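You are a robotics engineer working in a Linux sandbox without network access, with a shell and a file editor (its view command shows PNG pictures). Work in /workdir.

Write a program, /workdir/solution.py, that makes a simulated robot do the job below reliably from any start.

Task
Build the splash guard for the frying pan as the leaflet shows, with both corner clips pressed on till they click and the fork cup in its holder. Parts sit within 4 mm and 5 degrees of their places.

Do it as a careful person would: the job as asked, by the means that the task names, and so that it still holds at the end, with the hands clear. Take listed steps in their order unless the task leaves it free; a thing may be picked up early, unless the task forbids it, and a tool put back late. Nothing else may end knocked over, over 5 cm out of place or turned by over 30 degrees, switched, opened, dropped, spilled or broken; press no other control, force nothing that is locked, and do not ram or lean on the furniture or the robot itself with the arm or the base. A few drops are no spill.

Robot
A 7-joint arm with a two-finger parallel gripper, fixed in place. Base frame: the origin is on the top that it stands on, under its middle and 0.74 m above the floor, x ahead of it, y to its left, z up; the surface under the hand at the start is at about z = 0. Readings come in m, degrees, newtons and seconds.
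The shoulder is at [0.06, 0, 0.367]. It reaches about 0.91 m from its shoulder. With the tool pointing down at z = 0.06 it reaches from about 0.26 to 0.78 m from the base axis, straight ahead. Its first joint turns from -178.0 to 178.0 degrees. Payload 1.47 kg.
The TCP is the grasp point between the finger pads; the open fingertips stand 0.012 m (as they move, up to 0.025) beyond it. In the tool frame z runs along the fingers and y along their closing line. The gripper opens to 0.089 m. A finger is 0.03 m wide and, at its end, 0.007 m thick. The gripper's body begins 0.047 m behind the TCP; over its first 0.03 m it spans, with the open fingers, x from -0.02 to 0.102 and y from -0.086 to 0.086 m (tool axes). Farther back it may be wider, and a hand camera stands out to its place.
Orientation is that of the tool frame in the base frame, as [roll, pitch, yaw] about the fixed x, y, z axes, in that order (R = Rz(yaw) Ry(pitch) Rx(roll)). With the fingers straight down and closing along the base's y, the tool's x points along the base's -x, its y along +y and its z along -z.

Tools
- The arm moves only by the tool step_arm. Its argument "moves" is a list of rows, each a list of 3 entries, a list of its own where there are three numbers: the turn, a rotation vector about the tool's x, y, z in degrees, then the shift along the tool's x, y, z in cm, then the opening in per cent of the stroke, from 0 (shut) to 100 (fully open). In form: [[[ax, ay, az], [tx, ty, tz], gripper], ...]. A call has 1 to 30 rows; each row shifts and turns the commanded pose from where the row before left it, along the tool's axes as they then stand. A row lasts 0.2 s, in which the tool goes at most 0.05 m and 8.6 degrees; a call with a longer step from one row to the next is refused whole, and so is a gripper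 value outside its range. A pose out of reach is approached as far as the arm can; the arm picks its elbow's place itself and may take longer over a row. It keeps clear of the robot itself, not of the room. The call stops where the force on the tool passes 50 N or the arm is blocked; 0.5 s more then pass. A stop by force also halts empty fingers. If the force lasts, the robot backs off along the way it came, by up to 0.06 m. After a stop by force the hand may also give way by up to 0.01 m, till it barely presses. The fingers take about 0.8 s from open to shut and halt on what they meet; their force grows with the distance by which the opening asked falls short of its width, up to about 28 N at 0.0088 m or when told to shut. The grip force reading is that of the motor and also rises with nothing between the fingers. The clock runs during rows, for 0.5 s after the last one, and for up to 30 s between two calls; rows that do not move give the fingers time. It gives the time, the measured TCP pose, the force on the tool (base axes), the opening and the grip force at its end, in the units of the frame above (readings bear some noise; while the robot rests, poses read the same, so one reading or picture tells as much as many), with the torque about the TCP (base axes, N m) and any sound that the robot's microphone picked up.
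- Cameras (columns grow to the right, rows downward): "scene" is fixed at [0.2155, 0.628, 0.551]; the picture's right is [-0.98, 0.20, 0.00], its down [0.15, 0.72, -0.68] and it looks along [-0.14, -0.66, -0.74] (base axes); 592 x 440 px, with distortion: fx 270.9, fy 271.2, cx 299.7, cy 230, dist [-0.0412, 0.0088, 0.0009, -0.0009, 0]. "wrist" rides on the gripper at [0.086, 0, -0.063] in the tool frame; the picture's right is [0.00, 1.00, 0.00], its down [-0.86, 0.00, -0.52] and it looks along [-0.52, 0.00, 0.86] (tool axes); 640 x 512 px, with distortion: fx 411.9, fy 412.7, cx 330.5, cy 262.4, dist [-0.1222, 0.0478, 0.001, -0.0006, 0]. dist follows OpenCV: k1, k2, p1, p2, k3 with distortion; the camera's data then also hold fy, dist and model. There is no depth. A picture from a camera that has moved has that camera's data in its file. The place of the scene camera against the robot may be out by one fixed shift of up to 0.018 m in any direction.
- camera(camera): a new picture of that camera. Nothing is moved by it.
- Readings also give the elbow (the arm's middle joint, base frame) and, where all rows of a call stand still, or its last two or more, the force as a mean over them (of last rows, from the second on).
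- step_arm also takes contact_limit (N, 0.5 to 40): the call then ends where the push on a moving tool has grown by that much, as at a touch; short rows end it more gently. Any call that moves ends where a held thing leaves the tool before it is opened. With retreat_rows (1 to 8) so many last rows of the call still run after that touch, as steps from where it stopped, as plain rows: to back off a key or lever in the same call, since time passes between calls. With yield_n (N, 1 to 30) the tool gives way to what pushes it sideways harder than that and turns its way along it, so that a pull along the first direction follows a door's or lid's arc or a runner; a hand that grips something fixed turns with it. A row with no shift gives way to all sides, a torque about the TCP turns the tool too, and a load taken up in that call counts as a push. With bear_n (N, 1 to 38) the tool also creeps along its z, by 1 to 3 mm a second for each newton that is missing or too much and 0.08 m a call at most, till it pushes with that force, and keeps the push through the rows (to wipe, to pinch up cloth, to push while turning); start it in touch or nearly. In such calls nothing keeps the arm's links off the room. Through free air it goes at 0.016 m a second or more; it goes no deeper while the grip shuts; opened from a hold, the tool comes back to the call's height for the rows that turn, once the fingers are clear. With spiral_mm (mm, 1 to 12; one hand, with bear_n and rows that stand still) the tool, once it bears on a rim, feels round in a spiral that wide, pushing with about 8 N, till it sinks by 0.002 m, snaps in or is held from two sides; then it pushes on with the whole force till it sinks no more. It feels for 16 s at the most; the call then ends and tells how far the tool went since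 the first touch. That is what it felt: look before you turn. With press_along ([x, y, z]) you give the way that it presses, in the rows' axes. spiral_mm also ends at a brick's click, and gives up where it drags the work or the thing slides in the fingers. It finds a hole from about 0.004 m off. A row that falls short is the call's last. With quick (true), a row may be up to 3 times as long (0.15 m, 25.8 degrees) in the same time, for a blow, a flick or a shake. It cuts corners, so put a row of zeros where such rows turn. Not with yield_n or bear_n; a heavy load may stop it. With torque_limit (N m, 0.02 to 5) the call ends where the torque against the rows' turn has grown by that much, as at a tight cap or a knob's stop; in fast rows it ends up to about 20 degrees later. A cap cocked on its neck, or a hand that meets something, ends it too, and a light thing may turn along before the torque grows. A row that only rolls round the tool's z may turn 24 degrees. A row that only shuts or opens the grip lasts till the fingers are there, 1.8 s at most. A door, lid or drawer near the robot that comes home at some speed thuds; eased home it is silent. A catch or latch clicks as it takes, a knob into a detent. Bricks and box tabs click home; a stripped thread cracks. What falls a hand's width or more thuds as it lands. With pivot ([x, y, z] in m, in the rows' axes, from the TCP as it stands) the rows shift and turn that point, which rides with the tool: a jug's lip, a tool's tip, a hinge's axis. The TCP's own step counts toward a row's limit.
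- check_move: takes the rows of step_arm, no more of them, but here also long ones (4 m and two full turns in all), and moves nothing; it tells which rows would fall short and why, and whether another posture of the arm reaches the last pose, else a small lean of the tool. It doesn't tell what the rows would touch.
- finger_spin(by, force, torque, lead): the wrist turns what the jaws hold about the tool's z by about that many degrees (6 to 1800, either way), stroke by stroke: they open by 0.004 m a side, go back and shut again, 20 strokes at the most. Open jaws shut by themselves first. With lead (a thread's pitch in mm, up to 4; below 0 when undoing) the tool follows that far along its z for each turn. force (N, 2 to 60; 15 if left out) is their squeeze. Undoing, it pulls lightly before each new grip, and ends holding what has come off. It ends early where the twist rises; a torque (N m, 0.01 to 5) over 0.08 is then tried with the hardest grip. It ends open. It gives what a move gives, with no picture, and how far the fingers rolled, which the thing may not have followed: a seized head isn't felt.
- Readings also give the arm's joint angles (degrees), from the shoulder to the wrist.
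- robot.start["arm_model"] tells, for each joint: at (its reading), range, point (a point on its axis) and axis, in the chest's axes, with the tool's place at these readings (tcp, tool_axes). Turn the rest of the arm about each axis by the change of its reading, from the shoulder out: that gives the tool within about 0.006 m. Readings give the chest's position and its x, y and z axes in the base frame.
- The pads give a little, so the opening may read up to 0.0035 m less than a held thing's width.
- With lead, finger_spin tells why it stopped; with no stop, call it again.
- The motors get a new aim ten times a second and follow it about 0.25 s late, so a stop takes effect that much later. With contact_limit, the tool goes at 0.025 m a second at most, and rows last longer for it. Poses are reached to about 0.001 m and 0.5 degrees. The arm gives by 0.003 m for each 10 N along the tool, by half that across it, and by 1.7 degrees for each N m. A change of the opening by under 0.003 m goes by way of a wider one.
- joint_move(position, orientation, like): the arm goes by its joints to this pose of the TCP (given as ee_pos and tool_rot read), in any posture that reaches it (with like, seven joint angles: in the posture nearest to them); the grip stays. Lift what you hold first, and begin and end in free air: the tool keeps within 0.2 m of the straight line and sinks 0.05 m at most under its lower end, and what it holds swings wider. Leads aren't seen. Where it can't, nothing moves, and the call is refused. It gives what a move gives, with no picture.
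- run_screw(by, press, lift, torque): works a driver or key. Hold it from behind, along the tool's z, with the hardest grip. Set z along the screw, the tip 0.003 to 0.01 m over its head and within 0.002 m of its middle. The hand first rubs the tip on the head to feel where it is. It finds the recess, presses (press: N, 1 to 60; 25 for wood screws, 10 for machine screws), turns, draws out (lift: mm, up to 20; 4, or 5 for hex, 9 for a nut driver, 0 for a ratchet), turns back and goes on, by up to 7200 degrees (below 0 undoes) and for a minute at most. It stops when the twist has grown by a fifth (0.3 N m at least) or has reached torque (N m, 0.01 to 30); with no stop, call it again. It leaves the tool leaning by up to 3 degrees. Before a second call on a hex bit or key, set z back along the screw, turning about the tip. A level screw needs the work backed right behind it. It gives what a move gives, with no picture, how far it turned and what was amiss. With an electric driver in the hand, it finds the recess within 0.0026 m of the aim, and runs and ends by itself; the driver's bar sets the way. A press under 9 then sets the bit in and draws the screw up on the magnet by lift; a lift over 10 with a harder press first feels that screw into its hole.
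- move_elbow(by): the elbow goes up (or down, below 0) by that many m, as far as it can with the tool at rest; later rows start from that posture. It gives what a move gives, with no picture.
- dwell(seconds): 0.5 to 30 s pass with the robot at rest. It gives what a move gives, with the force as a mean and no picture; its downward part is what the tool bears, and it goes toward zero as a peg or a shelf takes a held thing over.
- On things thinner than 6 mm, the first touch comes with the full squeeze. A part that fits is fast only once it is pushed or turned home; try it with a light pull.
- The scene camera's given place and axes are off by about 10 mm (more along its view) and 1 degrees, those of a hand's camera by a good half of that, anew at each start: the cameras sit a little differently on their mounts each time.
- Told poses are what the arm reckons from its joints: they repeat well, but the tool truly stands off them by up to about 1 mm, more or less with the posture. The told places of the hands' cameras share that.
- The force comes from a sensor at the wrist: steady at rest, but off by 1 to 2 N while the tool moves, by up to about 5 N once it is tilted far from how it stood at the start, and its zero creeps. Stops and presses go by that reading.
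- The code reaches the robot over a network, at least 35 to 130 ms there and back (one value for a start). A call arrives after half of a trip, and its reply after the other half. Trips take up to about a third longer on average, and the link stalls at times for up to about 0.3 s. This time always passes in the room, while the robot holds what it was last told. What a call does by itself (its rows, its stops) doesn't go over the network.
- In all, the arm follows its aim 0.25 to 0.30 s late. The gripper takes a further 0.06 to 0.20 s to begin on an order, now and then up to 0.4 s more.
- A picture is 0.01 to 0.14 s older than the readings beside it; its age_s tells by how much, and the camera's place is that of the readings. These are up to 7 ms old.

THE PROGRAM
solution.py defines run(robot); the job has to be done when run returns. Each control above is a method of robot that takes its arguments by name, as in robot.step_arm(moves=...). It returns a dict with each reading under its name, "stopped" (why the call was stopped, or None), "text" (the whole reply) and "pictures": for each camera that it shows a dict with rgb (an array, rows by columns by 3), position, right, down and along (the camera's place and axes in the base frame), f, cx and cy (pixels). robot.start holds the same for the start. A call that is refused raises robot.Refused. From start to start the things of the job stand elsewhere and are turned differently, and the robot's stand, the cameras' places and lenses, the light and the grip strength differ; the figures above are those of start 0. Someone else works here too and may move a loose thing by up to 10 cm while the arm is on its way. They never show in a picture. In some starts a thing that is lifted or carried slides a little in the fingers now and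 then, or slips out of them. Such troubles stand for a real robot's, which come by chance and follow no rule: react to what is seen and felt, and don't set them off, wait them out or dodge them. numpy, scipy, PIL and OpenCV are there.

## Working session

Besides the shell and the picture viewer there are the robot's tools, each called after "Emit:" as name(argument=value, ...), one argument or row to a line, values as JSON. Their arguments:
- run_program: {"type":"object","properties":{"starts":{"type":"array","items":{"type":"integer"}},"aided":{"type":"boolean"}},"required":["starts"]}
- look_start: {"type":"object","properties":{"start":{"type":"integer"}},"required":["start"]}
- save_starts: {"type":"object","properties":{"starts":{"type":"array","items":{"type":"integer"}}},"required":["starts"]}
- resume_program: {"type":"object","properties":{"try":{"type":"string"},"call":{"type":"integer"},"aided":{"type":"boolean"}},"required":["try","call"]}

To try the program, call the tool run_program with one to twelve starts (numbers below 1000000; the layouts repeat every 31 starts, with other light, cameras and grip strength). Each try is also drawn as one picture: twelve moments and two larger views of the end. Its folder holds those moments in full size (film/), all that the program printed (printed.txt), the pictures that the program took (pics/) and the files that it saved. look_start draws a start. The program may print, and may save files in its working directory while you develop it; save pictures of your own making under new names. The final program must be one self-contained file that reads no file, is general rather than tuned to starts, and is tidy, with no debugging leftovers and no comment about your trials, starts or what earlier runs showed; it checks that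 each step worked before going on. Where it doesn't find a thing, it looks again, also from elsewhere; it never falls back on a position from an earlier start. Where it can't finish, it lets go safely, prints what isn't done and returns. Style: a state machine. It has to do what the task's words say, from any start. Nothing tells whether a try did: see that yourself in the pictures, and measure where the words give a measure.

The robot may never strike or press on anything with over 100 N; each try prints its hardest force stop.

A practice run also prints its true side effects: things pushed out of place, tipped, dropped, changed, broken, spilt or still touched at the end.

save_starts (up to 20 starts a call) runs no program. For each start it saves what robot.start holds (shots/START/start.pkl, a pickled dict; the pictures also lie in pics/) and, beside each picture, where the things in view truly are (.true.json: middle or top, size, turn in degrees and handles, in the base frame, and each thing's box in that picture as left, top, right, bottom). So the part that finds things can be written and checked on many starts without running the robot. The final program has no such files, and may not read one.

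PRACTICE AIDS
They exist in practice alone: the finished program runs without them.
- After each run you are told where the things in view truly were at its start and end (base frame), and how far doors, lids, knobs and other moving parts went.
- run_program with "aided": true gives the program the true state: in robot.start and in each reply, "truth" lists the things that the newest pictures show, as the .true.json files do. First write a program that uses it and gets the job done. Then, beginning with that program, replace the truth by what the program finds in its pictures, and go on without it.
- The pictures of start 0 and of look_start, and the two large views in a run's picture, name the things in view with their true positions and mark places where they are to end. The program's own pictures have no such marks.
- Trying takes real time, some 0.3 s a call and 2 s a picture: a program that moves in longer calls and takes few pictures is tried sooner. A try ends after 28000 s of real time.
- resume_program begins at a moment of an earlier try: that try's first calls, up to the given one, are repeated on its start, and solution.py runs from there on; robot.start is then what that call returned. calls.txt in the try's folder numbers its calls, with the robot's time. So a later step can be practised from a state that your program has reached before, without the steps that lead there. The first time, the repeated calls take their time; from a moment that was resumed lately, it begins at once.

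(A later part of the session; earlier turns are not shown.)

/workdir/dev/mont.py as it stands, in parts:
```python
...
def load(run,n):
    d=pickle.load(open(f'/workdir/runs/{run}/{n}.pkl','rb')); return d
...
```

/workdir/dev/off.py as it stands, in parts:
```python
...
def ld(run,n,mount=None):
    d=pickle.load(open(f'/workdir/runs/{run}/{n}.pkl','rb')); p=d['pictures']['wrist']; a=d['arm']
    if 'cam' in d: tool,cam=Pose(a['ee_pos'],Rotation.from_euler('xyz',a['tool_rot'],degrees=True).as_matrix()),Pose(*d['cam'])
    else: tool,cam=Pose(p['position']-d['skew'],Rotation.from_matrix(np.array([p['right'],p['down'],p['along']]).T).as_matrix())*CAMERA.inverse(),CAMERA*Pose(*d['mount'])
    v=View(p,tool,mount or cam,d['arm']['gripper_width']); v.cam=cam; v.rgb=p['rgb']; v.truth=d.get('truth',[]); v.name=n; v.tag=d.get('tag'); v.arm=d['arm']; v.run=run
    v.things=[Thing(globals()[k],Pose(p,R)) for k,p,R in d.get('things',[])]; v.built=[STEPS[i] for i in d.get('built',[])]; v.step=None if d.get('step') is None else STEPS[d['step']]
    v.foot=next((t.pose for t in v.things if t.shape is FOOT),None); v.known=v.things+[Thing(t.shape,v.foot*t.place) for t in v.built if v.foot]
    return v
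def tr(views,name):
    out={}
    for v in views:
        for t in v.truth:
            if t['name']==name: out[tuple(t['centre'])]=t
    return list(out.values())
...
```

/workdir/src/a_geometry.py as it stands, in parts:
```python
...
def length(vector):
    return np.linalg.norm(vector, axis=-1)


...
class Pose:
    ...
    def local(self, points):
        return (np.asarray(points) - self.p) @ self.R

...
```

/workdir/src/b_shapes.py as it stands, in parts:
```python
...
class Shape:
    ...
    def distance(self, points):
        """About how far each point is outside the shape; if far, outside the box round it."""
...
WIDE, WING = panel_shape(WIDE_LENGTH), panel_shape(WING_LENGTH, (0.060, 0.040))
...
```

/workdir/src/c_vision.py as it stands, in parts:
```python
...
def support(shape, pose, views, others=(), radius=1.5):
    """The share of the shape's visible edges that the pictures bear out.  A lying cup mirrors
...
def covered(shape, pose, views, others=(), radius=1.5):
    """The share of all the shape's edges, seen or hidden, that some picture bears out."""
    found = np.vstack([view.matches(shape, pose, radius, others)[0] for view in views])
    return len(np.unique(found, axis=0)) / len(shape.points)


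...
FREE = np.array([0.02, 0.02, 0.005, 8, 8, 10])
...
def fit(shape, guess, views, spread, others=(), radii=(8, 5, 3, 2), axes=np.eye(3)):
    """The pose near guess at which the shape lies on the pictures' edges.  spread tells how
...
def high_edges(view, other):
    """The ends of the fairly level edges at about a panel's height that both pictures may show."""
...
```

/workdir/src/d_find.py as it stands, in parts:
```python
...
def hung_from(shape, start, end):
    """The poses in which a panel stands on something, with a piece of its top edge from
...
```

```bash
cd /workdir && cat src/g_machine.py
```

```text
# ------------------------------------------------------------------------- state machine

UNSEEN = [Thing(Shape([box((-0.2, 0.7), (-0.5, 1.0), (0, 0.27))], 0.1), Pose())]
LOOKOUT = 0.35          # a height at which the hand is over all that may stand on the counter
BEYOND_RACK = 0.34      # the room that there is at least to the right of the rack
FOOT_MIDDLE = np.array([0.0925, 0.0277, 0.03])
# Points to look at, with the camera's heading, that between them cover the counter.
TOUR = [(np.array([x, y, 0.03]), heading) for x, y, heading in (
    (0.33, 0.26, 180), (0.30, 0.60, 150), (0.20, 0.55, 330), (0.34, -0.07, 270),
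    (0.34, -0.07, 180), (0.33, 0.26, 90), (0.45, 0.45, 220), (0.30, 0.70, 250),
    (0.22, 0.35, 20), (0.30, -0.25, 140))]
RETRIES = ((0, 0), (0, 0), (0.004, 0), (-0.004, 0), (0, 0.003), (0, -0.003))
IN_JAWS = 0.043         # stopped this far over its seat, a panel is between the jaws or has slid
PATIENCE = 12           # the weight of the setbacks that are put up with in one step


class Builder:
    """Each state is a method that does one thing, checks it and returns the next state."""

    def __init__(self, robot):
        self.arm = Arm(robot)
        self.things = []        # the foot, the boards, the leaflet and the loose parts
        self.built = []         # the steps that are done
        self.clicked = set()
        self.failed = []        # poses of the hand from which something went wrong
        self.setbacks = Counter()
        self.last_seen = []     # the point near which the step's part was last, if any
        self.step = self.transfer = self.stop = self.held = None
        self.seat_at = None     # where in the foot's frame the carried part goes, if it does

    def run(self):
        state = self.survey
        while state:
            try:
                state = state()
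            except Exception as setback:        # a Setback, a refused call or a failed fit
                print(f"{state.__name__}: {setback}")
                self.setbacks[self.step] += getattr(setback, "weight", 1)
                if self.stop and not isinstance(setback, Mishap):
                    self.failed.append(self.stop.top)
                if state == self.give_up:
                    break
                state = self.recover if self.setbacks[self.step] <= PATIENCE else self.give_up
        undone = [step.name for step in STEPS if step not in self.built]
        print("Not done: " + ", ".join(undone) if undone else "The splash guard is built.")

    # What is known

    def loose(self, shape):
        return [thing for thing in self.things if thing.shape is shape]

    @property
    def foot(self):
        return next((thing.pose for thing in self.loose(FOOT)), None)

    def missing(self, shape):
        built = sum(step.shape is shape for step in self.built)
        return ROSTER[shape][0] > len(self.loose(shape)) + built

    def ready(self):
        return bool(self.foot and self.loose(self.step.shape))

    def known(self, but=None):
        """All that stands on the counter, but for one thing or step."""
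        built = [Thing(step.shape, self.foot * step.place) for step in self.built
                 if self.foot and step is not but]
        return [thing for thing in self.things if thing is not but] + built

    def replace(self, thing, by):
        self.things = [other for other in self.things if other is not thing] + [by] * bool(by)

    def look(self, target, heading, distance=0.42, low=False):
        """A picture of target; the things that it shows to be gone are forgotten."""
        obstacles = self.known()
        if not (self.foot and self.loose(LEAFLET)):
            self.rise(LOOKOUT)
            obstacles += UNSEEN
        view = self.arm.look(target, distance, heading, obstacles, low)
        for thing in self.things:
            if gone(thing, view, self.known(but=thing)):
                self.replace(thing, None)
        return view

    def look_round(self, target):
        """Two pictures of target, from the left and from the right."""
        return [self.look(target, bearing(target - SHOULDER) + aside, 0.4) for aside in (120, 240)]

    def look_across(self, panel):
        """A picture of a panel's face, from the side that the hand turns to the least."""
        facing = bearing(-self.arm.tool.R[:, 0])
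        return self.look(panel.p, facing + wrap(panel.yaw + 90 - facing, 180), 0.38)

    def find_missing(self, views):
        for shape, (_, finders) in ROSTER.items():
            for find in finders:
                while self.missing(shape):
                    found = find(views, self.known())
                    if not found or not self.missing(found.shape):
                        break
                    self.things.append(found)

    def follow_foot(self, views, held=()):
        """Fits the foot anew, if the pictures show enough of it."""
        foot, = self.loose(FOOT)
        others = self.known(but=foot) + list(held)
        if sum(len(view.outline(FOOT, foot.pose, others)[0]) for view in views) > 150:
            self.replace(foot, believed(FOOT, *best_fit(FOOT, [foot.pose], views, FLAT / 8, others),
                                        0.5))
            if not self.foot:
                raise Setback("the foot is not where it was")

    def at_place(self, step, views):
        """The step's part as it stands at its place, and whether it is seated there."""
        part = self.foot and near_place(step.shape, self.foot * step.place, views,
                                        self.known(but=step))
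        if not part:
            return None, False
        off = (self.foot * step.place).inverse() * part.pose
        angle = off.tilt if step.shape is CUP else length(turn_of(off.R))
        return part, length(off.p[:2]) < 0.004 and abs(off.p[2]) < 0.006 and angle < 4

    def holding(self):
        if self.held is None or self.arm.opening > 0:
            return False
        shape, grip = self.held.shape, self.transfer.grip
        flats = np.ptp(shape.corners[:, np.abs(grip.R[:, 1]).argmax()])
        return max(0.4 * flats, flats - 0.0045) < self.arm.width < span(shape, grip) + 0.003

    def check_hold(self):
        if not self.holding():
            raise Mishap(f"{self.step.name} has slipped out of the fingers")

    # Moves that several states share

    def rise(self, height):
        self.arm.line(self.arm.aim.at_height(max(height, self.arm.aim.p[2])))

    def lower(self, goal, force):
        """Lowers the tool a little past goal, till it touches; gives its height over goal."""
        self.arm.line(goal.shifted(-0.006 * UP), contact_limit=force)
        if "snap" in str(self.arm.reading.get("heard")):
            self.clicked.add(self.step)
        return self.arm.tool.p[2] - goal.p[2]

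    def let_go(self, steady=False):
        """Opens the fingers, if they are shut, and rises to the top of the present stop.
        To steady a part that may roll, they first stay close beside it for a while."""
        if self.arm.opening == 0:
            width = self.arm.width
            if steady:
                self.arm.set_opening(width + 0.006)
                self.arm.rest(3)
            self.arm.set_opening(width + HANDLING[self.step.shape].slack)
        self.held = None
        if self.stop and fallen(self.step.shape, self.stop.pose) and self.arm.aim.p[2] < 0.2:
            self.arm.line(self.arm.aim.shifted(way_out(self.step.shape, self.stop.pose)))
        self.rise(self.stop.top.p[2] if self.stop else LOOKOUT)

    def draw_out(self):
        """Takes the held part out from under a seated clip, on which it would catch in rising."""
        part = self.arm.aim * self.held.pose
        for clip in (pose for shape, pose in self.known() if shape is CLIP and pose.p[2] > 0.15):
            below = clip.at_height(part.p[2]).p
            lacking = 0.03 - self.held.shape.distance(part.local([below]))[0]
            if lacking > 0:
                away = (part.p - below) / length(part.p - below)
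                self.arm.move(self.arm.aim.shifted(lacking * (away + UP)))

    def put_down(self, stop):
        """Sets the held part down at a stop that the hand is over, and lets go."""
        pose = stop.pose
        if self.held.shape in PANELS and not fallen(self.held.shape, pose):     # upright in its slot
            pose = level(*pose([0, 0, -PANEL_HEIGHT / 2])[:2], pose.p[2], pose.yaw)
        goal = pose * self.held.pose.inverse()
        self.stop, self.last_seen = stop, [pose.p]
        self.arm.move(goal.at_height(self.arm.aim.p[2]))
        self.lower(goal, 4)
        self.let_go(steady=True)

    # The states

    def survey(self):
        """Finds the foot, calibrates the camera on it and finds the other things."""
        self.rise(LOOKOUT)
        views = []
        for target, heading in TOUR:
            views.append(self.arm.look(target, 0.48, heading, UNSEEN))
            foot = find_foot(views[-1:], [])
            if foot:
                break
        else:
            raise DeadEnd("the foot is nowhere to be seen")
        middle = foot.pose(FOOT_MIDDLE)
        for target, heading in [(middle, 100), *TOUR[1:3], (middle, 0), (middle, 270), *TOUR[3:5]]:
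            views.append(self.arm.look(target, 0.44, heading, UNSEEN))
        pose, mount = calibrate(level(*foot.pose.p[:2], 0, foot.pose.yaw), self.arm.mount, views)
        if support(FOOT, pose, views) < SURE:
            raise Setback("the pictures of the foot do not agree")
        self.arm.mount, self.things = mount, [Thing(FOOT, pose)]
        self.find_missing(views)
        for rack in self.loose(RACK):
            self.arm.chain.walls[1] = min(WALLS[1], rack.pose.p[1] - BEYOND_RACK)
        return self.choose

    def choose(self):
        """Takes up the leaflet's next step; after a setback, with a new look round."""
        self.transfer = self.stop = None
        self.step = next((step for step in STEPS if step not in self.built), None)
        if self.setbacks[self.step] >= PATIENCE:
            return self.give_up
        if not self.step:
            return self.inspect
        return self.examine if self.ready() and not self.setbacks[self.step] else self.search

    def search(self):
        """Looks for the step's part at its place, then where it was last, then all over,
        each time in another order."""
        self.arm.set_opening(STROKE)
        views = self.look_round(self.foot(self.step.place.p)) if self.foot else []
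        if self.foot:
            self.follow_foot(views)
        part, seated = self.at_place(self.step, views)
        if part:
            return self.accept(part, seated)
        near = self.last_seen + [thing.pose.p for thing in self.loose(self.step.shape)][:1]
        tour = np.roll([target for target, _ in TOUR], 3 * self.setbacks[self.step] - 3, axis=0)
        for point in [*near, *tour]:
            views = views[-2:] + self.look_round(point)
            self.find_missing(views)
            if self.ready() and not self.missing(self.step.shape):
                break
        if not self.ready():
            raise DeadEnd(f"{self.step.name} is nowhere to be seen")
        return self.examine

    def accept(self, part, seated):
        """The state that follows once the step's part has been seen at its place."""
        off = (self.foot * self.step.place).inverse() * part.pose
        if part.shape is CLIP and not (seated and self.step in self.clicked) and (
                length(off.p[:2]) < 0.005 and off.p[2] < 0.012 and off.tilt < 15):
            return self.press
        if seated:
            self.built.append(self.step)
            self.last_seen = []
            return self.choose
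        self.setbacks[self.step] += 1
        self.things = [thing for thing in self.things if thing.shape is not part.shape] + [part]
        return self.plan if self.setbacks[self.step] < PATIENCE else self.give_up

    def examine(self):
        """Looks where a panel stands along its slot, or which end of a lying cup is open."""
        shape, first = self.loose(self.step.shape)[0]
        if shape in PANELS and not any(fallen(*panel) for panel in self.loose(shape)):
            view = self.look_across(first)
            for panel in self.loose(shape):
                self.replace(panel, face_on(panel, view, self.known(but=panel)))
        elif shape is CUP and lies(first):
            ends = first([[0, 0, -CUP_HEIGHT / 2], [0, 0, CUP_HEIGHT / 2]])
            views = [self.look(end, bearing(end - first.p), 0.32, low=True) for end in ends]
            for cup in self.loose(CUP):
                self.replace(cup, mouth_first(cup, views, self.known(but=cup)))
        if not self.ready():
            raise Mishap(f"{self.step.name} is not where it was")
        return self.plan

    def plan(self):
        """Chooses the part, the grip and, if it cannot go there at once, a stop on the way.
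        A fallen panel goes first, since it may lean on the other one."""
        place, parts = self.foot * self.step.place, self.loose(self.step.shape)
        urgent = [part for part in parts if fallen(*part)]
        ways = Planner.direct, Planner.off_centre if self.step.shape in PANELS else Planner.detour
        for choice, give, way in itertools.product((urgent, parts), GIVES, ways):
            self.transfer = cheapest(
                way(Planner(self.arm, self.known(but=part), self.failed, give), part, place)
                for part in choice)
            if self.transfer:
                goal = self.foot.inverse() * self.transfer.place.pose
                self.seat_at = None if way is Planner.detour else goal
                return self.approach
        raise DeadEnd(f"there is no grip that brings {self.step.name} to its place")

    def approach(self):
        """Goes down to just over the part and looks whether it still stands as planned."""
        thing, grip, stop = self.transfer[:3]
        how, self.stop, self.last_seen = HANDLING[thing.shape], stop, [thing.pose.p]
        self.arm.travel([stop.joints], self.known())
        self.arm.set_opening(span(thing.shape, grip) + how.slack)
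        hover = min((stop.pose * grip).p[2] + how.hover, stop.top.p[2])
        if self.arm.line(stop.top.at_height(hover), contact_limit=4):
            raise Setback("the hand met something on its way down")
        seen = from_over(Thing(thing.shape, stop.pose), self.arm.view(), self.known(but=thing))
        if not seen or length(seen.pose.p - stop.pose.p) > 0.008:
            self.replace(thing, None)
            raise Setback(f"{self.step.name} is not where it was")
        self.stop = stop._replace(pose=seen.pose)
        self.transfer = self.transfer._replace(pick=self.stop)
        return self.grip

    def grip(self):
        """Goes down round the part and, if it is still there, shuts the fingers on it."""
        (shape, _), grip, (pose, *_) = self.transfer[:3]
        self.replace(self.transfer.thing, None)
        mouth = (pose * grip).shifted(way_out(shape, pose))
        if not (fallen(shape, pose) and self.arm.line(mouth, contact_limit=4)):
            self.arm.line(pose * grip, contact_limit=4)
        if length(self.arm.tool.p - (pose * grip).p) > 0.004:
            raise Setback("the hand met something on its way down")
        if shape not in PANELS and gone(Thing(shape, pose), self.arm.view(), self.known()):
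            raise Setback(f"{self.step.name} is not where it was")
        self.arm.set_opening(0)
        self.held = Thing(shape, Pose(self.arm.tool.local(pose.p) * [1, 0, 1], grip.R.T))
        if not self.holding():
            raise Setback(f"the fingers shut to {self.arm.width} m, not on {self.step.name}")
        return self.carry

    def carry(self):
        """Lifts the part straight up and takes it over the place where it is put down.
        A panel that slides as it is lifted goes back for a new grip, the first few times."""
        wary = (self.held.shape in PANELS and not fallen(*self.transfer.thing)
                and self.setbacks[self.step] < PATIENCE / 3)
        before = self.arm.view() if wary else None
        self.draw_out()
        self.arm.line(self.arm.aim.at_height(self.stop.top.p[2]), 0.1)
        self.check_hold()
        if wary and slid_between([before, self.arm.view()]):
            raise Mishap(f"{self.step.name} has slid in the fingers")
        self.stop = self.transfer.place
        self.arm.travel([self.stop.joints], self.known(), self.held)
        self.check_hold()
        return self.seat if self.seat_at else self.park

    def park(self):
        """Sets the part down on a free spot, to be gripped anew."""
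        self.held = in_hand(self.held, self.arm.view())
        self.put_down(self.stop)
        self.setbacks[self.step] += 1
        return self.choose

    def seat(self):
        """Lowers the part into its place till it bears there; a clip, till it clicks."""
        shape, clear = self.held.shape, self.arm.aim.p[2]
        for x, y in RETRIES[:1] if shape in PANELS else RETRIES:
            view = self.arm.view()
            self.check_hold()
            if shape not in PANELS:
                self.held = in_hand(self.held, view)
            if shape is not WIDE:       # which hides the foot's back bar
                self.follow_foot([view], [Thing(shape, view.tool * self.held.pose)])
            place = self.foot * self.seat_at * Pose([x, y, 0])
            goal, self.last_seen = place * self.held.pose.inverse(), [place.p]
            past_wide = self.foot.R[:, 0] * (0.005 if shape is WING else 0)
            self.arm.move(goal.at_height(clear).shifted(past_wide))
            if shape is not WING or not self.arm.line(goal.shifted(0.062 * UP), contact_limit=5):
                gap = self.lower(goal, 10 if shape is CLIP else 5)
                if shape is CLIP and self.step not in self.clicked and gap < 0.008:
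                    gap = self.lower(goal, 20)
                self.check_hold()
                if -0.005 < gap < (IN_JAWS if shape in PANELS else 0.008):
                    self.let_go()
                    return self.check
            self.check_hold()
            self.rise(clear)
        raise Setback(f"{self.step.name} does not go into its place")

    def check(self):
        """Looks whether the part that was let go of sits in its place; in doubt, twice more."""
        place, self.stop = self.foot * self.step.place, None
        views = [self.look_across(place) if self.step.shape in PANELS else self.arm.view()]
        part, seated = self.at_place(self.step, views)
        if not seated:
            part, seated = self.at_place(self.step, views + self.look_round(place.p))
        if not part:
            raise Setback(f"{self.step.name} is not seen in its place")
        return self.accept(part, seated)

    def press(self):
        """Presses a clip that sits on its corner home, with the fingers shut."""
        place = self.foot * self.step.place
        planner = Planner(self.arm, self.known(), self.failed)
        grip, self.stop = min(
            ((grip, stop) for pitch in (0, 15, 30)
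             for grip in [Pose([0, 0, CLIP_HEIGHT / 2], pointing_down(0, pitch))
                          * Pose([0, 0, -tip_reach(0)])]
             for stop in planner.stops_at(CLIP, place, grip)),
            key=lambda option: option[1].cost, default=(None, None))
        if not grip:
            raise Setback(f"{self.step.name} cannot be reached")
        self.arm.travel([self.stop.joints], self.known())
        self.arm.set_opening(0)
        gap = self.lower(self.stop.pose * grip, 25)
        self.rise(self.stop.top.p[2])
        self.arm.set_opening(STROKE)
        self.last_seen = [place.p]
        if gap > (0.005 if self.step in self.clicked else 0.002):
            raise Setback(f"{self.step.name} does not go home")
        self.clicked.add(self.step)
        return self.check

    def inspect(self):
        """Looks at the finished guard from three sides and measures each part's place."""
        self.arm.set_opening(STROKE)
        middle = self.foot(FOOT_MIDDLE + 0.07 * UP)
        views = [self.look(middle, bearing(middle - SHOULDER) + aside, 0.4)
                 for aside in (270, 180, 90)]
        self.follow_foot(views)
        astray = [step for step in STEPS if not self.at_place(step, views)[1]]
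        self.built = [step for step in STEPS if step not in astray]
        if any(step.shape in PANELS for step in astray):
            return self.give_up
        if astray:
            raise Setback(f"{astray[0].name} is not in its place")
        return None

    def recover(self):
        """Frees the hand: puts back what it holds, or else opens and rises."""
        if self.holding():
            self.rise(self.transfer.pick.top.p[2])
            self.arm.travel([self.transfer.pick.joints], self.known(), self.held)
            self.put_down(self.transfer.pick)
        elif self.stop:
            if self.held:
                self.last_seen = [(self.last_seen[0] + self.arm.tool.at_height(0).p) / 2]
            self.let_go()
        return self.choose if self.step or self.things else self.survey

    def give_up(self):
        """Lowers what the hand still holds till it rests, lets go and rises."""
        if self.holding():
            self.arm.line(self.arm.aim.at_height(0.02), contact_limit=3)
        self.let_go()


def run(robot):
    Builder(robot).run()
```

```bash
cd /workdir && cat dev/harness.py dev/off.py dev/t21.py dev/t22.py dev/pdrops.py dev/ed.py; ls runs | tail -30
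```

```text
# ---- development harness
import pickle, time, traceback
np.set_printoptions(legacy='1.25',precision=3, suppress=True, linewidth=200)
LOG = {"n": 0, "truth": [], "views": []}
_view = Arm.view
def view_logged(self):
    robot = self.robot
    class Spy:
        def __getattr__(s, k): return getattr(robot, k)
        def camera(s, **k):
            r = robot.camera(**k); LOG["reply"] = r; return r
    self.robot = Spy()
    try: v = _view(self)
    finally: self.robot = robot
    r = LOG["reply"]; LOG["truth"] = r.get("truth", []); v.name = "v%02d" % LOG["n"]; LOG["n"] += 1
    pic = dict(r["pictures"]["wrist"])
    pickle.dump({"pictures": {"wrist": pic}, "truth": LOG["truth"], "cam": (self.mount.p, self.mount.R), "tag": LOG.get("state"), "things": [(KEYS[t.shape], t.pose.p, t.pose.R) for t in LOG["b"].things], "built": [STEPS.index(t) for t in LOG["b"].built], "step": STEPS.index(LOG["b"].step) if LOG["b"].step else None,
                 "arm": {k: x for k, x in self.reading.items() if k not in ("pictures", "truth")}}, open(v.name + ".pkl", "wb"))
    return v
Arm.view = view_logged

NAMES={FOOT:'splash guard foot',RACK:'slotted panel board',MAT:'teal clip board',LEAFLET:'splash guard leaflet',WIDE:'wide guard panel',WING:'guard wing',CLIP:'corner clip',CUP:'fork cup'}
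KEYS={FOOT:'FOOT',RACK:'RACK',MAT:'MAT',LEAFLET:'LEAFLET',WIDE:'WIDE',WING:'WING',CLIP:'CLIP',CUP:'CUP'}
def log(*a):
    with open('log.txt','a') as f: print(*a,file=f)
def terr(shape,pose):
    T=[t for t in LOG['truth'] if t['name']==NAMES[shape]]
    if not T or pose is None: return ''
    c=pose([.0925,.0277,.033]) if shape is FOOT else pose.p
    t=min(T,key=lambda t:length(np.array(t['centre'])-c)); e=(np.array(t['centre'])-c)*1000
    return 'true-est[%.1f %.1f %.1f] tilt %.0f/%d'%(*e,pose.tilt,t['tilt'])
def traced(name):
    f=getattr(Builder,name)
    def g(self):
        LOG['state']=name; LOG['b']=self; r=self.arm.reading
        log('%6.1f %-8s v%02d'%(r['clock'],name,LOG['n']),self.step.name if self.step else '')
        try: out=f(self)
        except Exception as e:
            log('   !!',type(e).__name__,e,self.arm.reading['ee_pos'],self.arm.width); 
            if not isinstance(e,(Setback,self.arm.robot.Refused)): log(traceback.format_exc())
            raise
        if name=='survey': log('   mount',self.arm.mount.p*1000,'told',Arm(self.arm.robot).mount.p*1000,[NAMES[t.shape].split()[-2 if t.shape in(RACK,MAT) else -1] for t in self.things])
        if name=='plan' and self.transfer:
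            t=self.transfer; ln=lambda st:round(angle_between(st.top.R[:,2],-UP))
            log('   from',t.pick.pose.p,'tilt',round(t.pick.pose.tilt),'to',t.place.pose.p,'lean',ln(t.pick),ln(t.place),'cost',round(t.cost),'grip',t.grip.p*1000,'' if self.seat_at else 'PARK')
        if name=='grip': log('   width',self.arm.width,'held',(self.held.pose.p-self.transfer.grip.inverse().p)*1000)
        return out
    g.__name__=name; setattr(Builder,name,g)
for _n in 'survey search examine plan approach grip carry park seat check press inspect recover give_up'.split(): traced(_n)
_lower=Builder.lower
def lower(self,goal,force):
    gap=_lower(self,goal,force); r=self.arm.reading
    log('   lower gap %.1f'%(gap*1000),'xy',(self.arm.tool.p-goal.p)[:2]*1000,'F',r['ft_force'],r.get('heard',''),(r['stopped'] or 'no stop')[:45]); return gap
Builder.lower=lower
_ff=Builder.follow_foot
def follow_foot(self,views,held=()):
    old=self.foot; _ff(self,views,held)
    log('   foot',(self.foot.p-old.p)[:2]*1000,round(self.foot.yaw-old.yaw,2),terr(FOOT,self.foot),*['| held %s %s %s'%(((self.held.pose.p-self.transfer.grip.inverse().p)*1000).round(1),turn_of(self.held.pose.R@self.transfer.grip.R).round(1),terr(*h)) for h in held])
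Builder.follow_foot=follow_foot
_ap=Builder.at_place
def at_place(self,step,views):
    part,ok=_ap(self,step,views)
    if part:
        off=(self.foot*step.place).inverse()*part.pose
        log('   at_place',step.name,ok,off.p*1000,turn_of(off.R).round(1),'%.2f'%support(step.shape,part.pose,views,self.known(but=step)),terr(*part))
    else: log('   at_place',step.name,'none')
    return part,ok
Builder.at_place=at_place
_gone=gone
def gone(thing,view,others):
    g=_gone(thing,view,others)
    if g: log('   GONE',view.name,NAMES[thing.shape],thing.pose.p,terr(*thing))
    return g
for _s,(_n,_fs) in ROSTER.items():
  for _i,_f in enumerate(_fs):
    def _g(views,known,_f=_f,_s=_s,_i=_i):
        t=_f(views,known)
        if (LOG['state']!='survey' and t) or (LOG['state']=='survey' and not t): log('   find'+' FALLEN'*_i,NAMES[_s],None if not t else (NAMES[t.shape],t.pose.p,round(t.pose.tilt),round(support(*t,views,known),2),terr(*t)))
        return t
    _fs[_i]=_g
_fo=from_over
def from_over(thing,view,others):
    t=_fo(thing,view,others)
    log('   over',view.name,*((((t.pose.p-thing.pose.p)*1000).round(1),'%.2f'%support(*t,[view],others),terr(*t)) if t else ('NONE',terr(*thing)))); return t
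_fc=face_on
def face_on(thing,view,others):
    t=_fc(thing,view,others)
    log('   face',view.name,*((((t.pose.p-thing.pose.p)*1000).round(1),'%.2f'%support(*t,[view],others),terr(*t)) if t else ('NONE',terr(*thing)))); return t
_sb=slid_between
def slid_between(views):
    view=views[1]; T=[t['centre'][2] for t in LOG['truth'] if t['name'] in (NAMES[WIDE],NAMES[WING]) and length((np.array(t['centre'])-view.tool.p)[:2])<.03]
    grid = box(np.linspace(0.024, 0.034, 15), np.linspace(-0.006, 0.006, 61), (-0.02,))
    c=np.corrcoef([v.sample(v.grey, v.project(v.tool(grid))).ravel() for v in views])[0,1]
    log('   edge %.2f'%c,view.name,'under tcp',[round((view.tool.p[2]-z)*1000) for z in T]); return _sb(views)
import pickle,glob,os,time,sys
for f in sorted(glob.glob('/workdir/src/[a-y]_*.py')): exec(compile(open(f).read(),f,'exec'))
np.set_printoptions(precision=2,suppress=True,linewidth=200)
CAMERA = Pose([0.0861, 0, -0.0635], Rotation.from_matrix(np.array([[0, 1, 0], [-0.8563, 0, -0.5165], [-0.5165, 0, 0.8563]]).T).as_matrix())
def ld(run,n,mount=None):
    d=pickle.load(open(f'/workdir/runs/{run}/{n}.pkl','rb')); p=d['pictures']['wrist']; a=d['arm']
    if 'cam' in d: tool,cam=Pose(a['ee_pos'],Rotation.from_euler('xyz',a['tool_rot'],degrees=True).as_matrix()),Pose(*d['cam'])
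    else: tool,cam=Pose(p['position']-d['skew'],Rotation.from_matrix(np.array([p['right'],p['down'],p['along']]).T).as_matrix())*CAMERA.inverse(),CAMERA*Pose(*d['mount'])
    v=View(p,tool,mount or cam,d['arm']['gripper_width']); v.cam=cam; v.rgb=p['rgb']; v.truth=d.get('truth',[]); v.name=n; v.tag=d.get('tag'); v.arm=d['arm']; v.run=run
    v.things=[Thing(globals()[k],Pose(p,R)) for k,p,R in d.get('things',[])]; v.built=[STEPS[i] for i in d.get('built',[])]; v.step=None if d.get('step') is None else STEPS[d['step']]
    v.foot=next((t.pose for t in v.things if t.shape is FOOT),None); v.known=v.things+[Thing(t.shape,v.foot*t.place) for t in v.built if v.foot]
    return v
def tr(views,name):
    out={}
    for v in views:
        for t in v.truth:
            if t['name']==name: out[tuple(t['centre'])]=t
    return list(out.values())
def overlay(v,items,scale=1.5,gamma=.7,others=()):
    im=cv2.resize((255*(v.rgb[:,:,::-1]/255.)**gamma).astype(np.uint8),None,fx=scale,fy=scale,interpolation=cv2.INTER_CUBIC)
    for shape,pose in items:
        if pose is None: continue
        P,px,n=v.outline(shape,pose,others)
        if len(P)==0: continue
        ok=v.nearest_edges(px,n,1.5)[1]
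        for q,o in zip(np.round((px+.5)*scale-.5).astype(int),ok): cv2.circle(im,(int(q[0]),int(q[1])),1,(0,255,0) if o else (255,0,255),-1)
    cv2.putText(im,v.name,(5,25),0,.8,(0,255,255),2)
    return im
def tile(ims,cols,out='/workdir/pics/o.png'):
    ims=list(ims)
    while len(ims)%cols: ims.append(ims[0]*0)
    cv2.imwrite(out,np.vstack([np.hstack(ims[i:i+cols]) for i in range(0,len(ims),cols)]))
exec(open('/workdir/dev/off.py').read())
exec(open('/workdir/dev/fallen.py').read())
ims=[]
for run,shape,sets in (('029_start288',WING,range(38,58,2)),('029_start289',WIDE,range(12,34,2))):
    for a in sets:
        vs=[ld(run,'v%02d'%i) for i in range(a,a+4)]
        t=find_fallen(shape,vs,vs[-1].known)
        T=[x for x in tr(vs,'guard wing' if shape is WING else 'wide guard panel') if x['tilt']>8]
        print(run,a,t and ((t.pose.p*1000).round(),round(t.pose.tilt)),T and (T[0]['centre'],T[0]['tilt']))
exec(open('/workdir/dev/off.py').read())
class A: pass
st=pickle.load(open('/workdir/shots/287/start.pkl','rb'))
for run,shape,a,step in (('029_start288',WING,38,2),('029_start289',WIDE,22,0)):
    vs=[ld(run,'v%02d'%i) for i in range(a,a+4)]
    K=ld(run,'v%02d'%(a if step else 14)).known
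    t=find_fallen(shape,vs,K)
    arm=A(); arm.chain=Chain(st); arm.joints=np.array([40,-10,0,120,0,60,40.])
    for give in GIVES:
        tr_=Planner(arm,K,[],give).off_centre(t,vs[0].foot*STEPS[step].place)
        print(run,give,tr_ and (tr_.cost,tr_.grip.p*1000))

# ---- staged panel drops (practice only)
import random
PATIENCE = 7
_travel = Arm.travel
DROPPED = set()
def travel(self, postures, obstacles, load=None):
    b = LOG['b']
    if load and load.shape in PANELS and LOG['state'] == 'carry' and b.step not in DROPPED:
        DROPPED.add(b.step)
        rng = random.Random(repr(self.reading['ee_pos']))
        if b.step is not STEPS[0] or rng.random() < 0.6:
            goal = self.chain.forward(postures[0])[0]; way = goal.p - self.aim.p; spin = turn_of(self.aim.R.T @ goal.R)
            d = rng.uniform(0.008, 0.09); f = d / length(way)
            log('   DROP test at %.3f' % d)
            self.line(Pose(self.aim.p + f * way, self.aim.R @ turn(*spin * f)), 0.1)
            self.set_opening(0.007); self.set_opening(0); self.rest(1)
            return
    return _travel(self, postures, obstacles, load)
Arm.travel = travel
_choose = Builder.choose
def choose(self):
    if len(self.built) >= 3: return None
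    return _choose(self)
Builder.choose = choose
def sub(f,a,b,n=1):
    f='/workdir/src/'+f; s=open(f).read(); assert s.count(a)>=1,(f,a)
    if n==1: assert s.count(a)==1,(f,a,s.count(a))
    open(f,'w').write(s.replace(a,b))
def between(f,a,b,new):
    f='/workdir/src/'+f; s=open(f).read(); assert s.count(a)==1,(f,a,s.count(a)); i=s.index(a); j=s.index(b,i) if b else len(s)
    open(f,'w').write(s[:i]+new+s[j:])
028_start268
028_start269
028_start270
028_start271
028_start272
028_start273
028_start274
028_start275
028_start276
028_start277
029_start278
029_start279
029_start280
029_start281
029_start282
029_start283
029_start284
029_start285
029_start286
029_start287
029_start288
029_start289
031_start290
031_start291
031_start292
031_start293
031_start294
031_start295
031_start296
031_start297
```

```bash
cd /workdir && cat > dev/t23.py <<'E'
exec(open('/workdir/dev/off.py').read())
import multiprocessing as mp
def cands(shape, views, known):
    guesses = [(covered(shape, pose, pair, radius=3), pose)
               for pair in itertools.permutations(views, 2) for ends in high_edges(*pair)
               if all(other.distance(place.local(ends)).max() > 0.006 for other, place in known)
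               for pose in hung_from(shape, *ends) + hung_from(shape, *ends[::-1])]
    return [fit(shape, pose, views, FREE, known) for _, pose in sorted(guesses, key=lambda guess: -guess[0])[:12]]
def job(run):
    names=sorted((os.path.basename(f)[:-4] for f in glob.glob(f'/workdir/runs/{run}/v*.pkl')),key=lambda n:int(n[1:]))
    tags=[pickle.load(open(f'/workdir/runs/{run}/{n}.pkl','rb'))['tag'] for n in names]
    out=[]; i=0
    while i<len(names):
        if tags[i]!='search': i+=1; continue
        j=i
        while j<len(names) and tags[j]=='search': j+=1
        for a in range(i,j-3,2):
            vs=[ld(run,n) for n in names[a:a+4]]; v=vs[-1]; known=v.known
            for shape,name,cnt in ((WIDE,'wide guard panel',1),(WING,'guard wing',2)):
                if sum(t.shape is shape for t in known)>=cnt: continue
                T=tr(vs,name)
                for pose in cands(shape,vs,known):
                    s=support(shape,pose,vs,known); c=covered(shape,pose,vs,known)
                    if s>0.7 and c>0.4:
                        e=min([length(np.array(t['centre'])-pose.p) for t in T],default=9)
                        out.append((run,names[a:a+4],'WIDE' if shape is WIDE else 'WING',pose.p,pose.R,s,c,e))
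        i=j
    return out
if __name__=='__main__':
    runs=[os.path.basename(r) for r in sorted(glob.glob('/workdir/runs/031_*'))]+['029_start288','029_start289']
    with mp.Pool(2) as p: res=sum(p.map(job,runs,1),[])
    pickle.dump(res,open('/workdir/dev/fallen_c.pkl','wb')); print(len(res))
E
for r in runs/031_* runs/029_start28[89]; do echo -n "$r $(ls $r/v*.pkl | wc -l); "; done; time timeout 570 python3 dev/t23.py
```

```text
runs/031_start290 122; runs/031_start291 44; runs/031_start292 81; runs/031_start293 81; runs/031_start294 39; runs/031_start295 41; runs/031_start296 86; runs/031_start297 45; runs/029_start288 134; runs/029_start289 108; 
real	9m30.010s
user	0m0.553s
sys	0m0.098s
```

```bash
cd /workdir && pkill -f t23.py; cat > dev/t23b.py <<'E'
exec(open('/workdir/dev/t23.py').read().split("if __name__")[0])
run='031_start292'
vs=[ld(run,'v%02d'%i) for i in range(30,34)]
print([v.tag for v in vs])
t=time.time(); c=cands(WING,vs,vs[-1].known); print(time.time()-t)
E
OMP_NUM_THREADS=1 timeout 200 python3 dev/t23b.py; grep -n "FALLEN" runs/031_*/log.txt | cut -c1-190
```

```text
['carry', 'search', 'search', 'search']
12.495797872543335
runs/031_start290/log.txt:34:   find FALLEN guard wing ('guard wing', array([0.371, 0.349, 0.091]), 11, 0.79, 'true-est[38.1 -259.1 -59.5] tilt 11/77')
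runs/031_start290/log.txt:45:   find FALLEN guard wing ('guard wing', array([0.326, 0.363, 0.057]), 34, 0.81, 'true-est[82.9 -273.2 -25.0] tilt 34/77')
runs/031_start290/log.txt:56:   find FALLEN guard wing ('guard wing', array([0.372, 0.348, 0.09 ]), 11, 0.8, 'true-est[37.1 -257.9 -58.3] tilt 11/77')
runs/031_start290/log.txt:67:   find FALLEN guard wing ('guard wing', array([0.326, 0.361, 0.054]), 34, 0.8, 'true-est[82.6 -271.3 -22.5] tilt 34/77')
runs/031_start290/log.txt:78:   find FALLEN guard wing ('guard wing', array([0.325, 0.361, 0.054]), 34, 0.81, 'true-est[84.0 -271.3 -22.4] tilt 34/77')
runs/031_start290/log.txt:89:   find FALLEN guard wing ('guard wing', array([0.373, 0.341, 0.091]), 16, 0.78, 'true-est[35.8 -251.1 -59.1] tilt 16/77')
runs/031_start291/log.txt:21:   find FALLEN wide guard panel ('wide guard panel', array([ 0.331, -0.044,  0.085]), 12, 0.91, 'true-est[0.1 -0.2 -2.7] tilt 12/12')
runs/031_start291/log.txt:34:   find FALLEN wide guard panel ('wide guard panel', array([ 0.331, -0.045,  0.084]), 10, 0.87, 'true-est[-0.3 0.1 -1.5] tilt 10/10')
runs/031_start291/log.txt:47:   find FALLEN wide guard panel ('wide guard panel', array([ 0.331, -0.043,  0.086]), 8, 0.81, 'true-est[0.0 -1.1 -3.6] tilt 8/8')
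runs/031_start291/log.txt:63:   find FALLEN guard wing ('guard wing', array([0.32 , 0.013, 0.084]), 1, 0.89, 'true-est[-0.7 0.4 -1.3] tilt 1/0')
runs/031_start292/log.txt:34:   find FALLEN guard wing ('guard wing', array([0.412, 0.197, 0.093]), 0, 0.8, 'true-est[-55.3 -276.0 -10.0] tilt 0/2')
runs/031_start292/log.txt:65:   find FALLEN guard wing ('guard wing', array([0.1  , 0.514, 0.076]), 10, 0.76, 'true-est[203.8 -385.7 14.7] tilt 10/0')
runs/031_start292/log.txt:77:   find FALLEN guard wing ('guard wing', array([0.114, 0.543, 0.084]), 8, 0.79, 'true-est[190.3 -415.4 6.7] tilt 8/0')
runs/031_start292/log.txt:89:   find FALLEN guard wing ('guard wing', array([0.105, 0.531, 0.079]), 8, 0.76, 'true-est[198.8 -403.4 11.9] tilt 8/0')
runs/031_start292/log.txt:101:   find FALLEN guard wing ('guard wing', array([0.436, 0.291, 0.067]), 5, 0.91, 'true-est[-132.3 -163.0 24.0] tilt 5/0')
runs/031_start293/log.txt:23:   find FALLEN wide guard panel ('wide guard panel', array([0.08 , 0.48 , 0.079]), 11, 0.8, 'true-est[1302.6 -496.5 -817.3] tilt 11/90')
runs/031_start293/log.txt:35:   find FALLEN wide guard panel ('wide guard panel', array([0.08 , 0.48 , 0.079]), 11, 0.81, 'true-est[1302.8 -496.3 -816.8] tilt 11/90')
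runs/031_start293/log.txt:46:   find FALLEN wide guard panel ('wide guard panel', array([0.08 , 0.48 , 0.079]), 11, 0.82, 'true-est[1303.0 -496.4 -816.9] tilt 11/90')
runs/031_start294/log.txt:34:   find FALLEN guard wing ('guard wing', array([0.319, 0.029, 0.076]), 28, 0.9, 'true-est[-0.2 0.3 -0.7] tilt 28/28')
runs/031_start294/log.txt:64:   find FALLEN guard wing ('guard wing', array([0.323, 0.004, 0.05 ]), 72, 0.87, 'true-est[-0.6 -0.6 -0.6] tilt 72/72')
runs/031_start295/log.txt:34:   find FALLEN guard wing ('guard wing', array([ 0.357, -0.023,  0.074]), 14, 0.93, 'true-est[0.3 0.1 -0.6] tilt 14/14')
runs/031_start295/log.txt:48:   find FALLEN guard wing ('guard wing', array([ 0.363, -0.01 ,  0.073]), 13, 0.93, 'true-est[0.4 -0.9 -0.3] tilt 13/13')
runs/031_start295/log.txt:78:   find FALLEN guard wing ('guard wing', array([ 0.363, -0.033,  0.078]), 24, 0.92, 'true-est[0.8 -0.8 -0.8] tilt 24/24')
runs/031_start296/log.txt:49:   find FALLEN guard wing ('guard wing', array([0.416, 0.338, 0.099]), 5, 0.79, 'true-est[-6.3 -2.1 -24.3] tilt 5/172')
runs/031_start296/log.txt:69:   find FALLEN guard wing ('guard wing', array([0.433, 0.357, 0.072]), 0, 0.91, 'true-est[-24.1 -21.3 2.7] tilt 0/173')
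runs/031_start297/log.txt:19:   find FALLEN wide guard panel ('wide guard panel', array([ 0.382, -0.158,  0.08 ]), 18, 0.88, 'true-est[0.3 -0.3 -0.3] tilt 18/18')
runs/031_start297/log.txt:34:   find FALLEN wide guard panel ('wide guard panel', array([ 0.381, -0.161,  0.081]), 16, 0.88, 'true-est[-0.3 -0.3 0.1] tilt 16/16')
runs/031_start297/log.txt:50:   find FALLEN wide guard panel ('wide guard panel', array([ 0.383, -0.167,  0.082]), 15, 0.89, 'true-est[0.6 -0.2 -0.5] tilt 15/15')
```

```bash
cd /workdir && sed -n 8,48p runs/031_start291/log.txt | cut -c1-200; echo; sed -n 8,36p runs/031_start297/log.txt | cut -c1-200
```

```text
   over v09 [ 0.  -0.3  0. ] 0.96 true-est[0.4 -0.3 -1.3] tilt 2/2
  64.8 grip     v10 the wide panel
   width 0.0029 held [ 0.088 -0.    -0.395]
  72.4 carry    v10 the wide panel
   edge 0.98 v11 under tcp [56]
   DROP test at 0.048
   !! Mishap the wide panel has slipped out of the fingers [0.309, -0.0363, 0.3503] 0.0
  83.7 recover  v12 the wide panel
  86.0 search   v12 the wide panel
   foot [-0.403  0.086] 0.05 true-est[-0.1 -0.1 0.0] tilt 0/0
   at_place the wide panel none
   GONE v14 guard wing [ 0.325 -0.029  0.084] true-est[-0.7 2.2 -1.4] tilt 2/4
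   find wide guard panel ('guard wing', array([ 0.323, -0.029,  0.084]), 2, 0.64, 'true-est[0.5 2.1 -0.9] tilt 2/4')
   find FALLEN wide guard panel ('wide guard panel', array([ 0.331, -0.044,  0.085]), 12, 0.91, 'true-est[0.1 -0.2 -2.7] tilt 12/12')
 104.9 examine  v16 the wide panel
 104.9 plan     v16 the wide panel
   from [ 0.331 -0.044  0.085] tilt 12 to [0.215 0.238 0.091] lean 12 0 cost 44 grip [ 0.   0.  71.2] 
 104.9 approach v16 the wide panel
   over v16 [-0.   0.4 -0.1] 0.90 true-est[0.2 -0.6 -2.6] tilt 12/12
 132.8 grip     v17 the wide panel
   !! Setback the fingers shut to 0.0083 m, not on the wide panel [0.3282, -0.0278, 0.1545] 0.0083
 145.7 recover  v17 the wide panel
 150.6 search   v17 the wide panel
   GONE v17 guard wing [0.323 0.025 0.084] true-est[-1.9 -13.4 -1.5] tilt 2/4
   foot [0.321 0.048] -0.02 true-est[-0.5 -0.1 0.0] tilt 0/0
   at_place the wide panel none
   find FALLEN wide guard panel ('wide guard panel', array([ 0.331, -0.045,  0.084]), 10, 0.87, 'true-est[-0.3 0.1 -1.5] tilt 10/10')
 169.6 examine  v21 the wide panel
 169.6 plan     v21 the wide panel
   from [ 0.331 -0.045  0.084] tilt 10 to [0.215 0.238 0.091] lean 18 15 cost 139 grip [36.302  0.    71.193] 
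 169.6 approach v21 the wide panel
   over v21 [-0.3  3.2 -0.6] 0.91 true-est[-0.0 -3.1 -0.9] tilt 10/10
 213.2 grip     v22 the wide panel
   !! Setback the fingers shut to 0.008 m, not on the wide panel [0.3654, -0.0258, 0.1536] 0.008
 226.2 recover  v22 the wide panel
 231.2 search   v22 the wide panel
   foot [-0.122  0.199] -0.01 true-est[-0.3 -0.3 0.0] tilt 0/0
   at_place the wide panel none
   GONE v24 guard wing [ 0.323 -0.029  0.084] true-est[1.5 -5.9 -0.9] tilt 2/4
   find FALLEN wide guard panel ('wide guard panel', array([ 0.331, -0.043,  0.086]), 8, 0.81, 'true-est[0.0 -1.1 -3.6] tilt 8/8')
 253.8 examine  v26 the wide panel

   over v09 [-0.  -0.1  0. ] 0.98 true-est[0.2 0.3 -0.2] tilt 2/2
  63.6 grip     v10 the wide panel
   width 0.0027 held [ 0.224  0.    -0.233]
  71.1 carry    v10 the wide panel
   edge 0.97 v11 under tcp [55]
   DROP test at 0.010
   !! Mishap the wide panel has slipped out of the fingers [0.3589, -0.179, 0.3489] 0.0
  81.9 recover  v12 the wide panel
  84.3 search   v12 the wide panel
   foot [ 0.05  -0.078] -0.01 true-est[-0.2 0.3 0.0] tilt 0/0
   at_place the wide panel none
   find FALLEN wide guard panel ('wide guard panel', array([ 0.382, -0.158,  0.08 ]), 18, 0.88, 'true-est[0.3 -0.3 -0.3] tilt 18/18')
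 103.1 examine  v16 the wide panel
 103.1 plan     v16 the wide panel
   from [ 0.382 -0.158  0.08 ] tilt 18 to [0.301 0.137 0.091] lean 18 0 cost 51 grip [ 0.   0.  71.2] 
 103.1 approach v16 the wide panel
   over v16 [ 0.  0. -0.] 0.90 true-est[0.3 -0.3 -0.3] tilt 18/18
 130.1 grip     v17 the wide panel
   !! Setback the fingers shut to 0.0116 m, not on the wide panel [0.3819, -0.1352, 0.1482] 0.0116
 143.0 recover  v17 the wide panel
 148.0 search   v17 the wide panel
   GONE v17 guard wing [ 0.368 -0.081  0.083] true-est[-2.5 -13.7 -0.1] tilt 2/4
   foot [ 0.053 -0.083] 0.05 true-est[-0.2 0.3 0.0] tilt 0/0
   at_place the wide panel none
   GONE v19 guard wing [ 0.364 -0.136  0.083] true-est[0.1 -5.8 -0.3] tilt 2/4
   find wide guard panel ('guard wing', array([ 0.39 , -0.137,  0.083]), 1, 0.41, 'true-est[-25.7 -4.9 -0.3] tilt 1/4')
   find FALLEN wide guard panel ('wide guard panel', array([ 0.381, -0.161,  0.081]), 16, 0.88, 'true-est[-0.3 -0.3 0.1] tilt 16/16')
 166.3 examine  v21 the wide panel
 166.3 plan     v21 the wide panel
```

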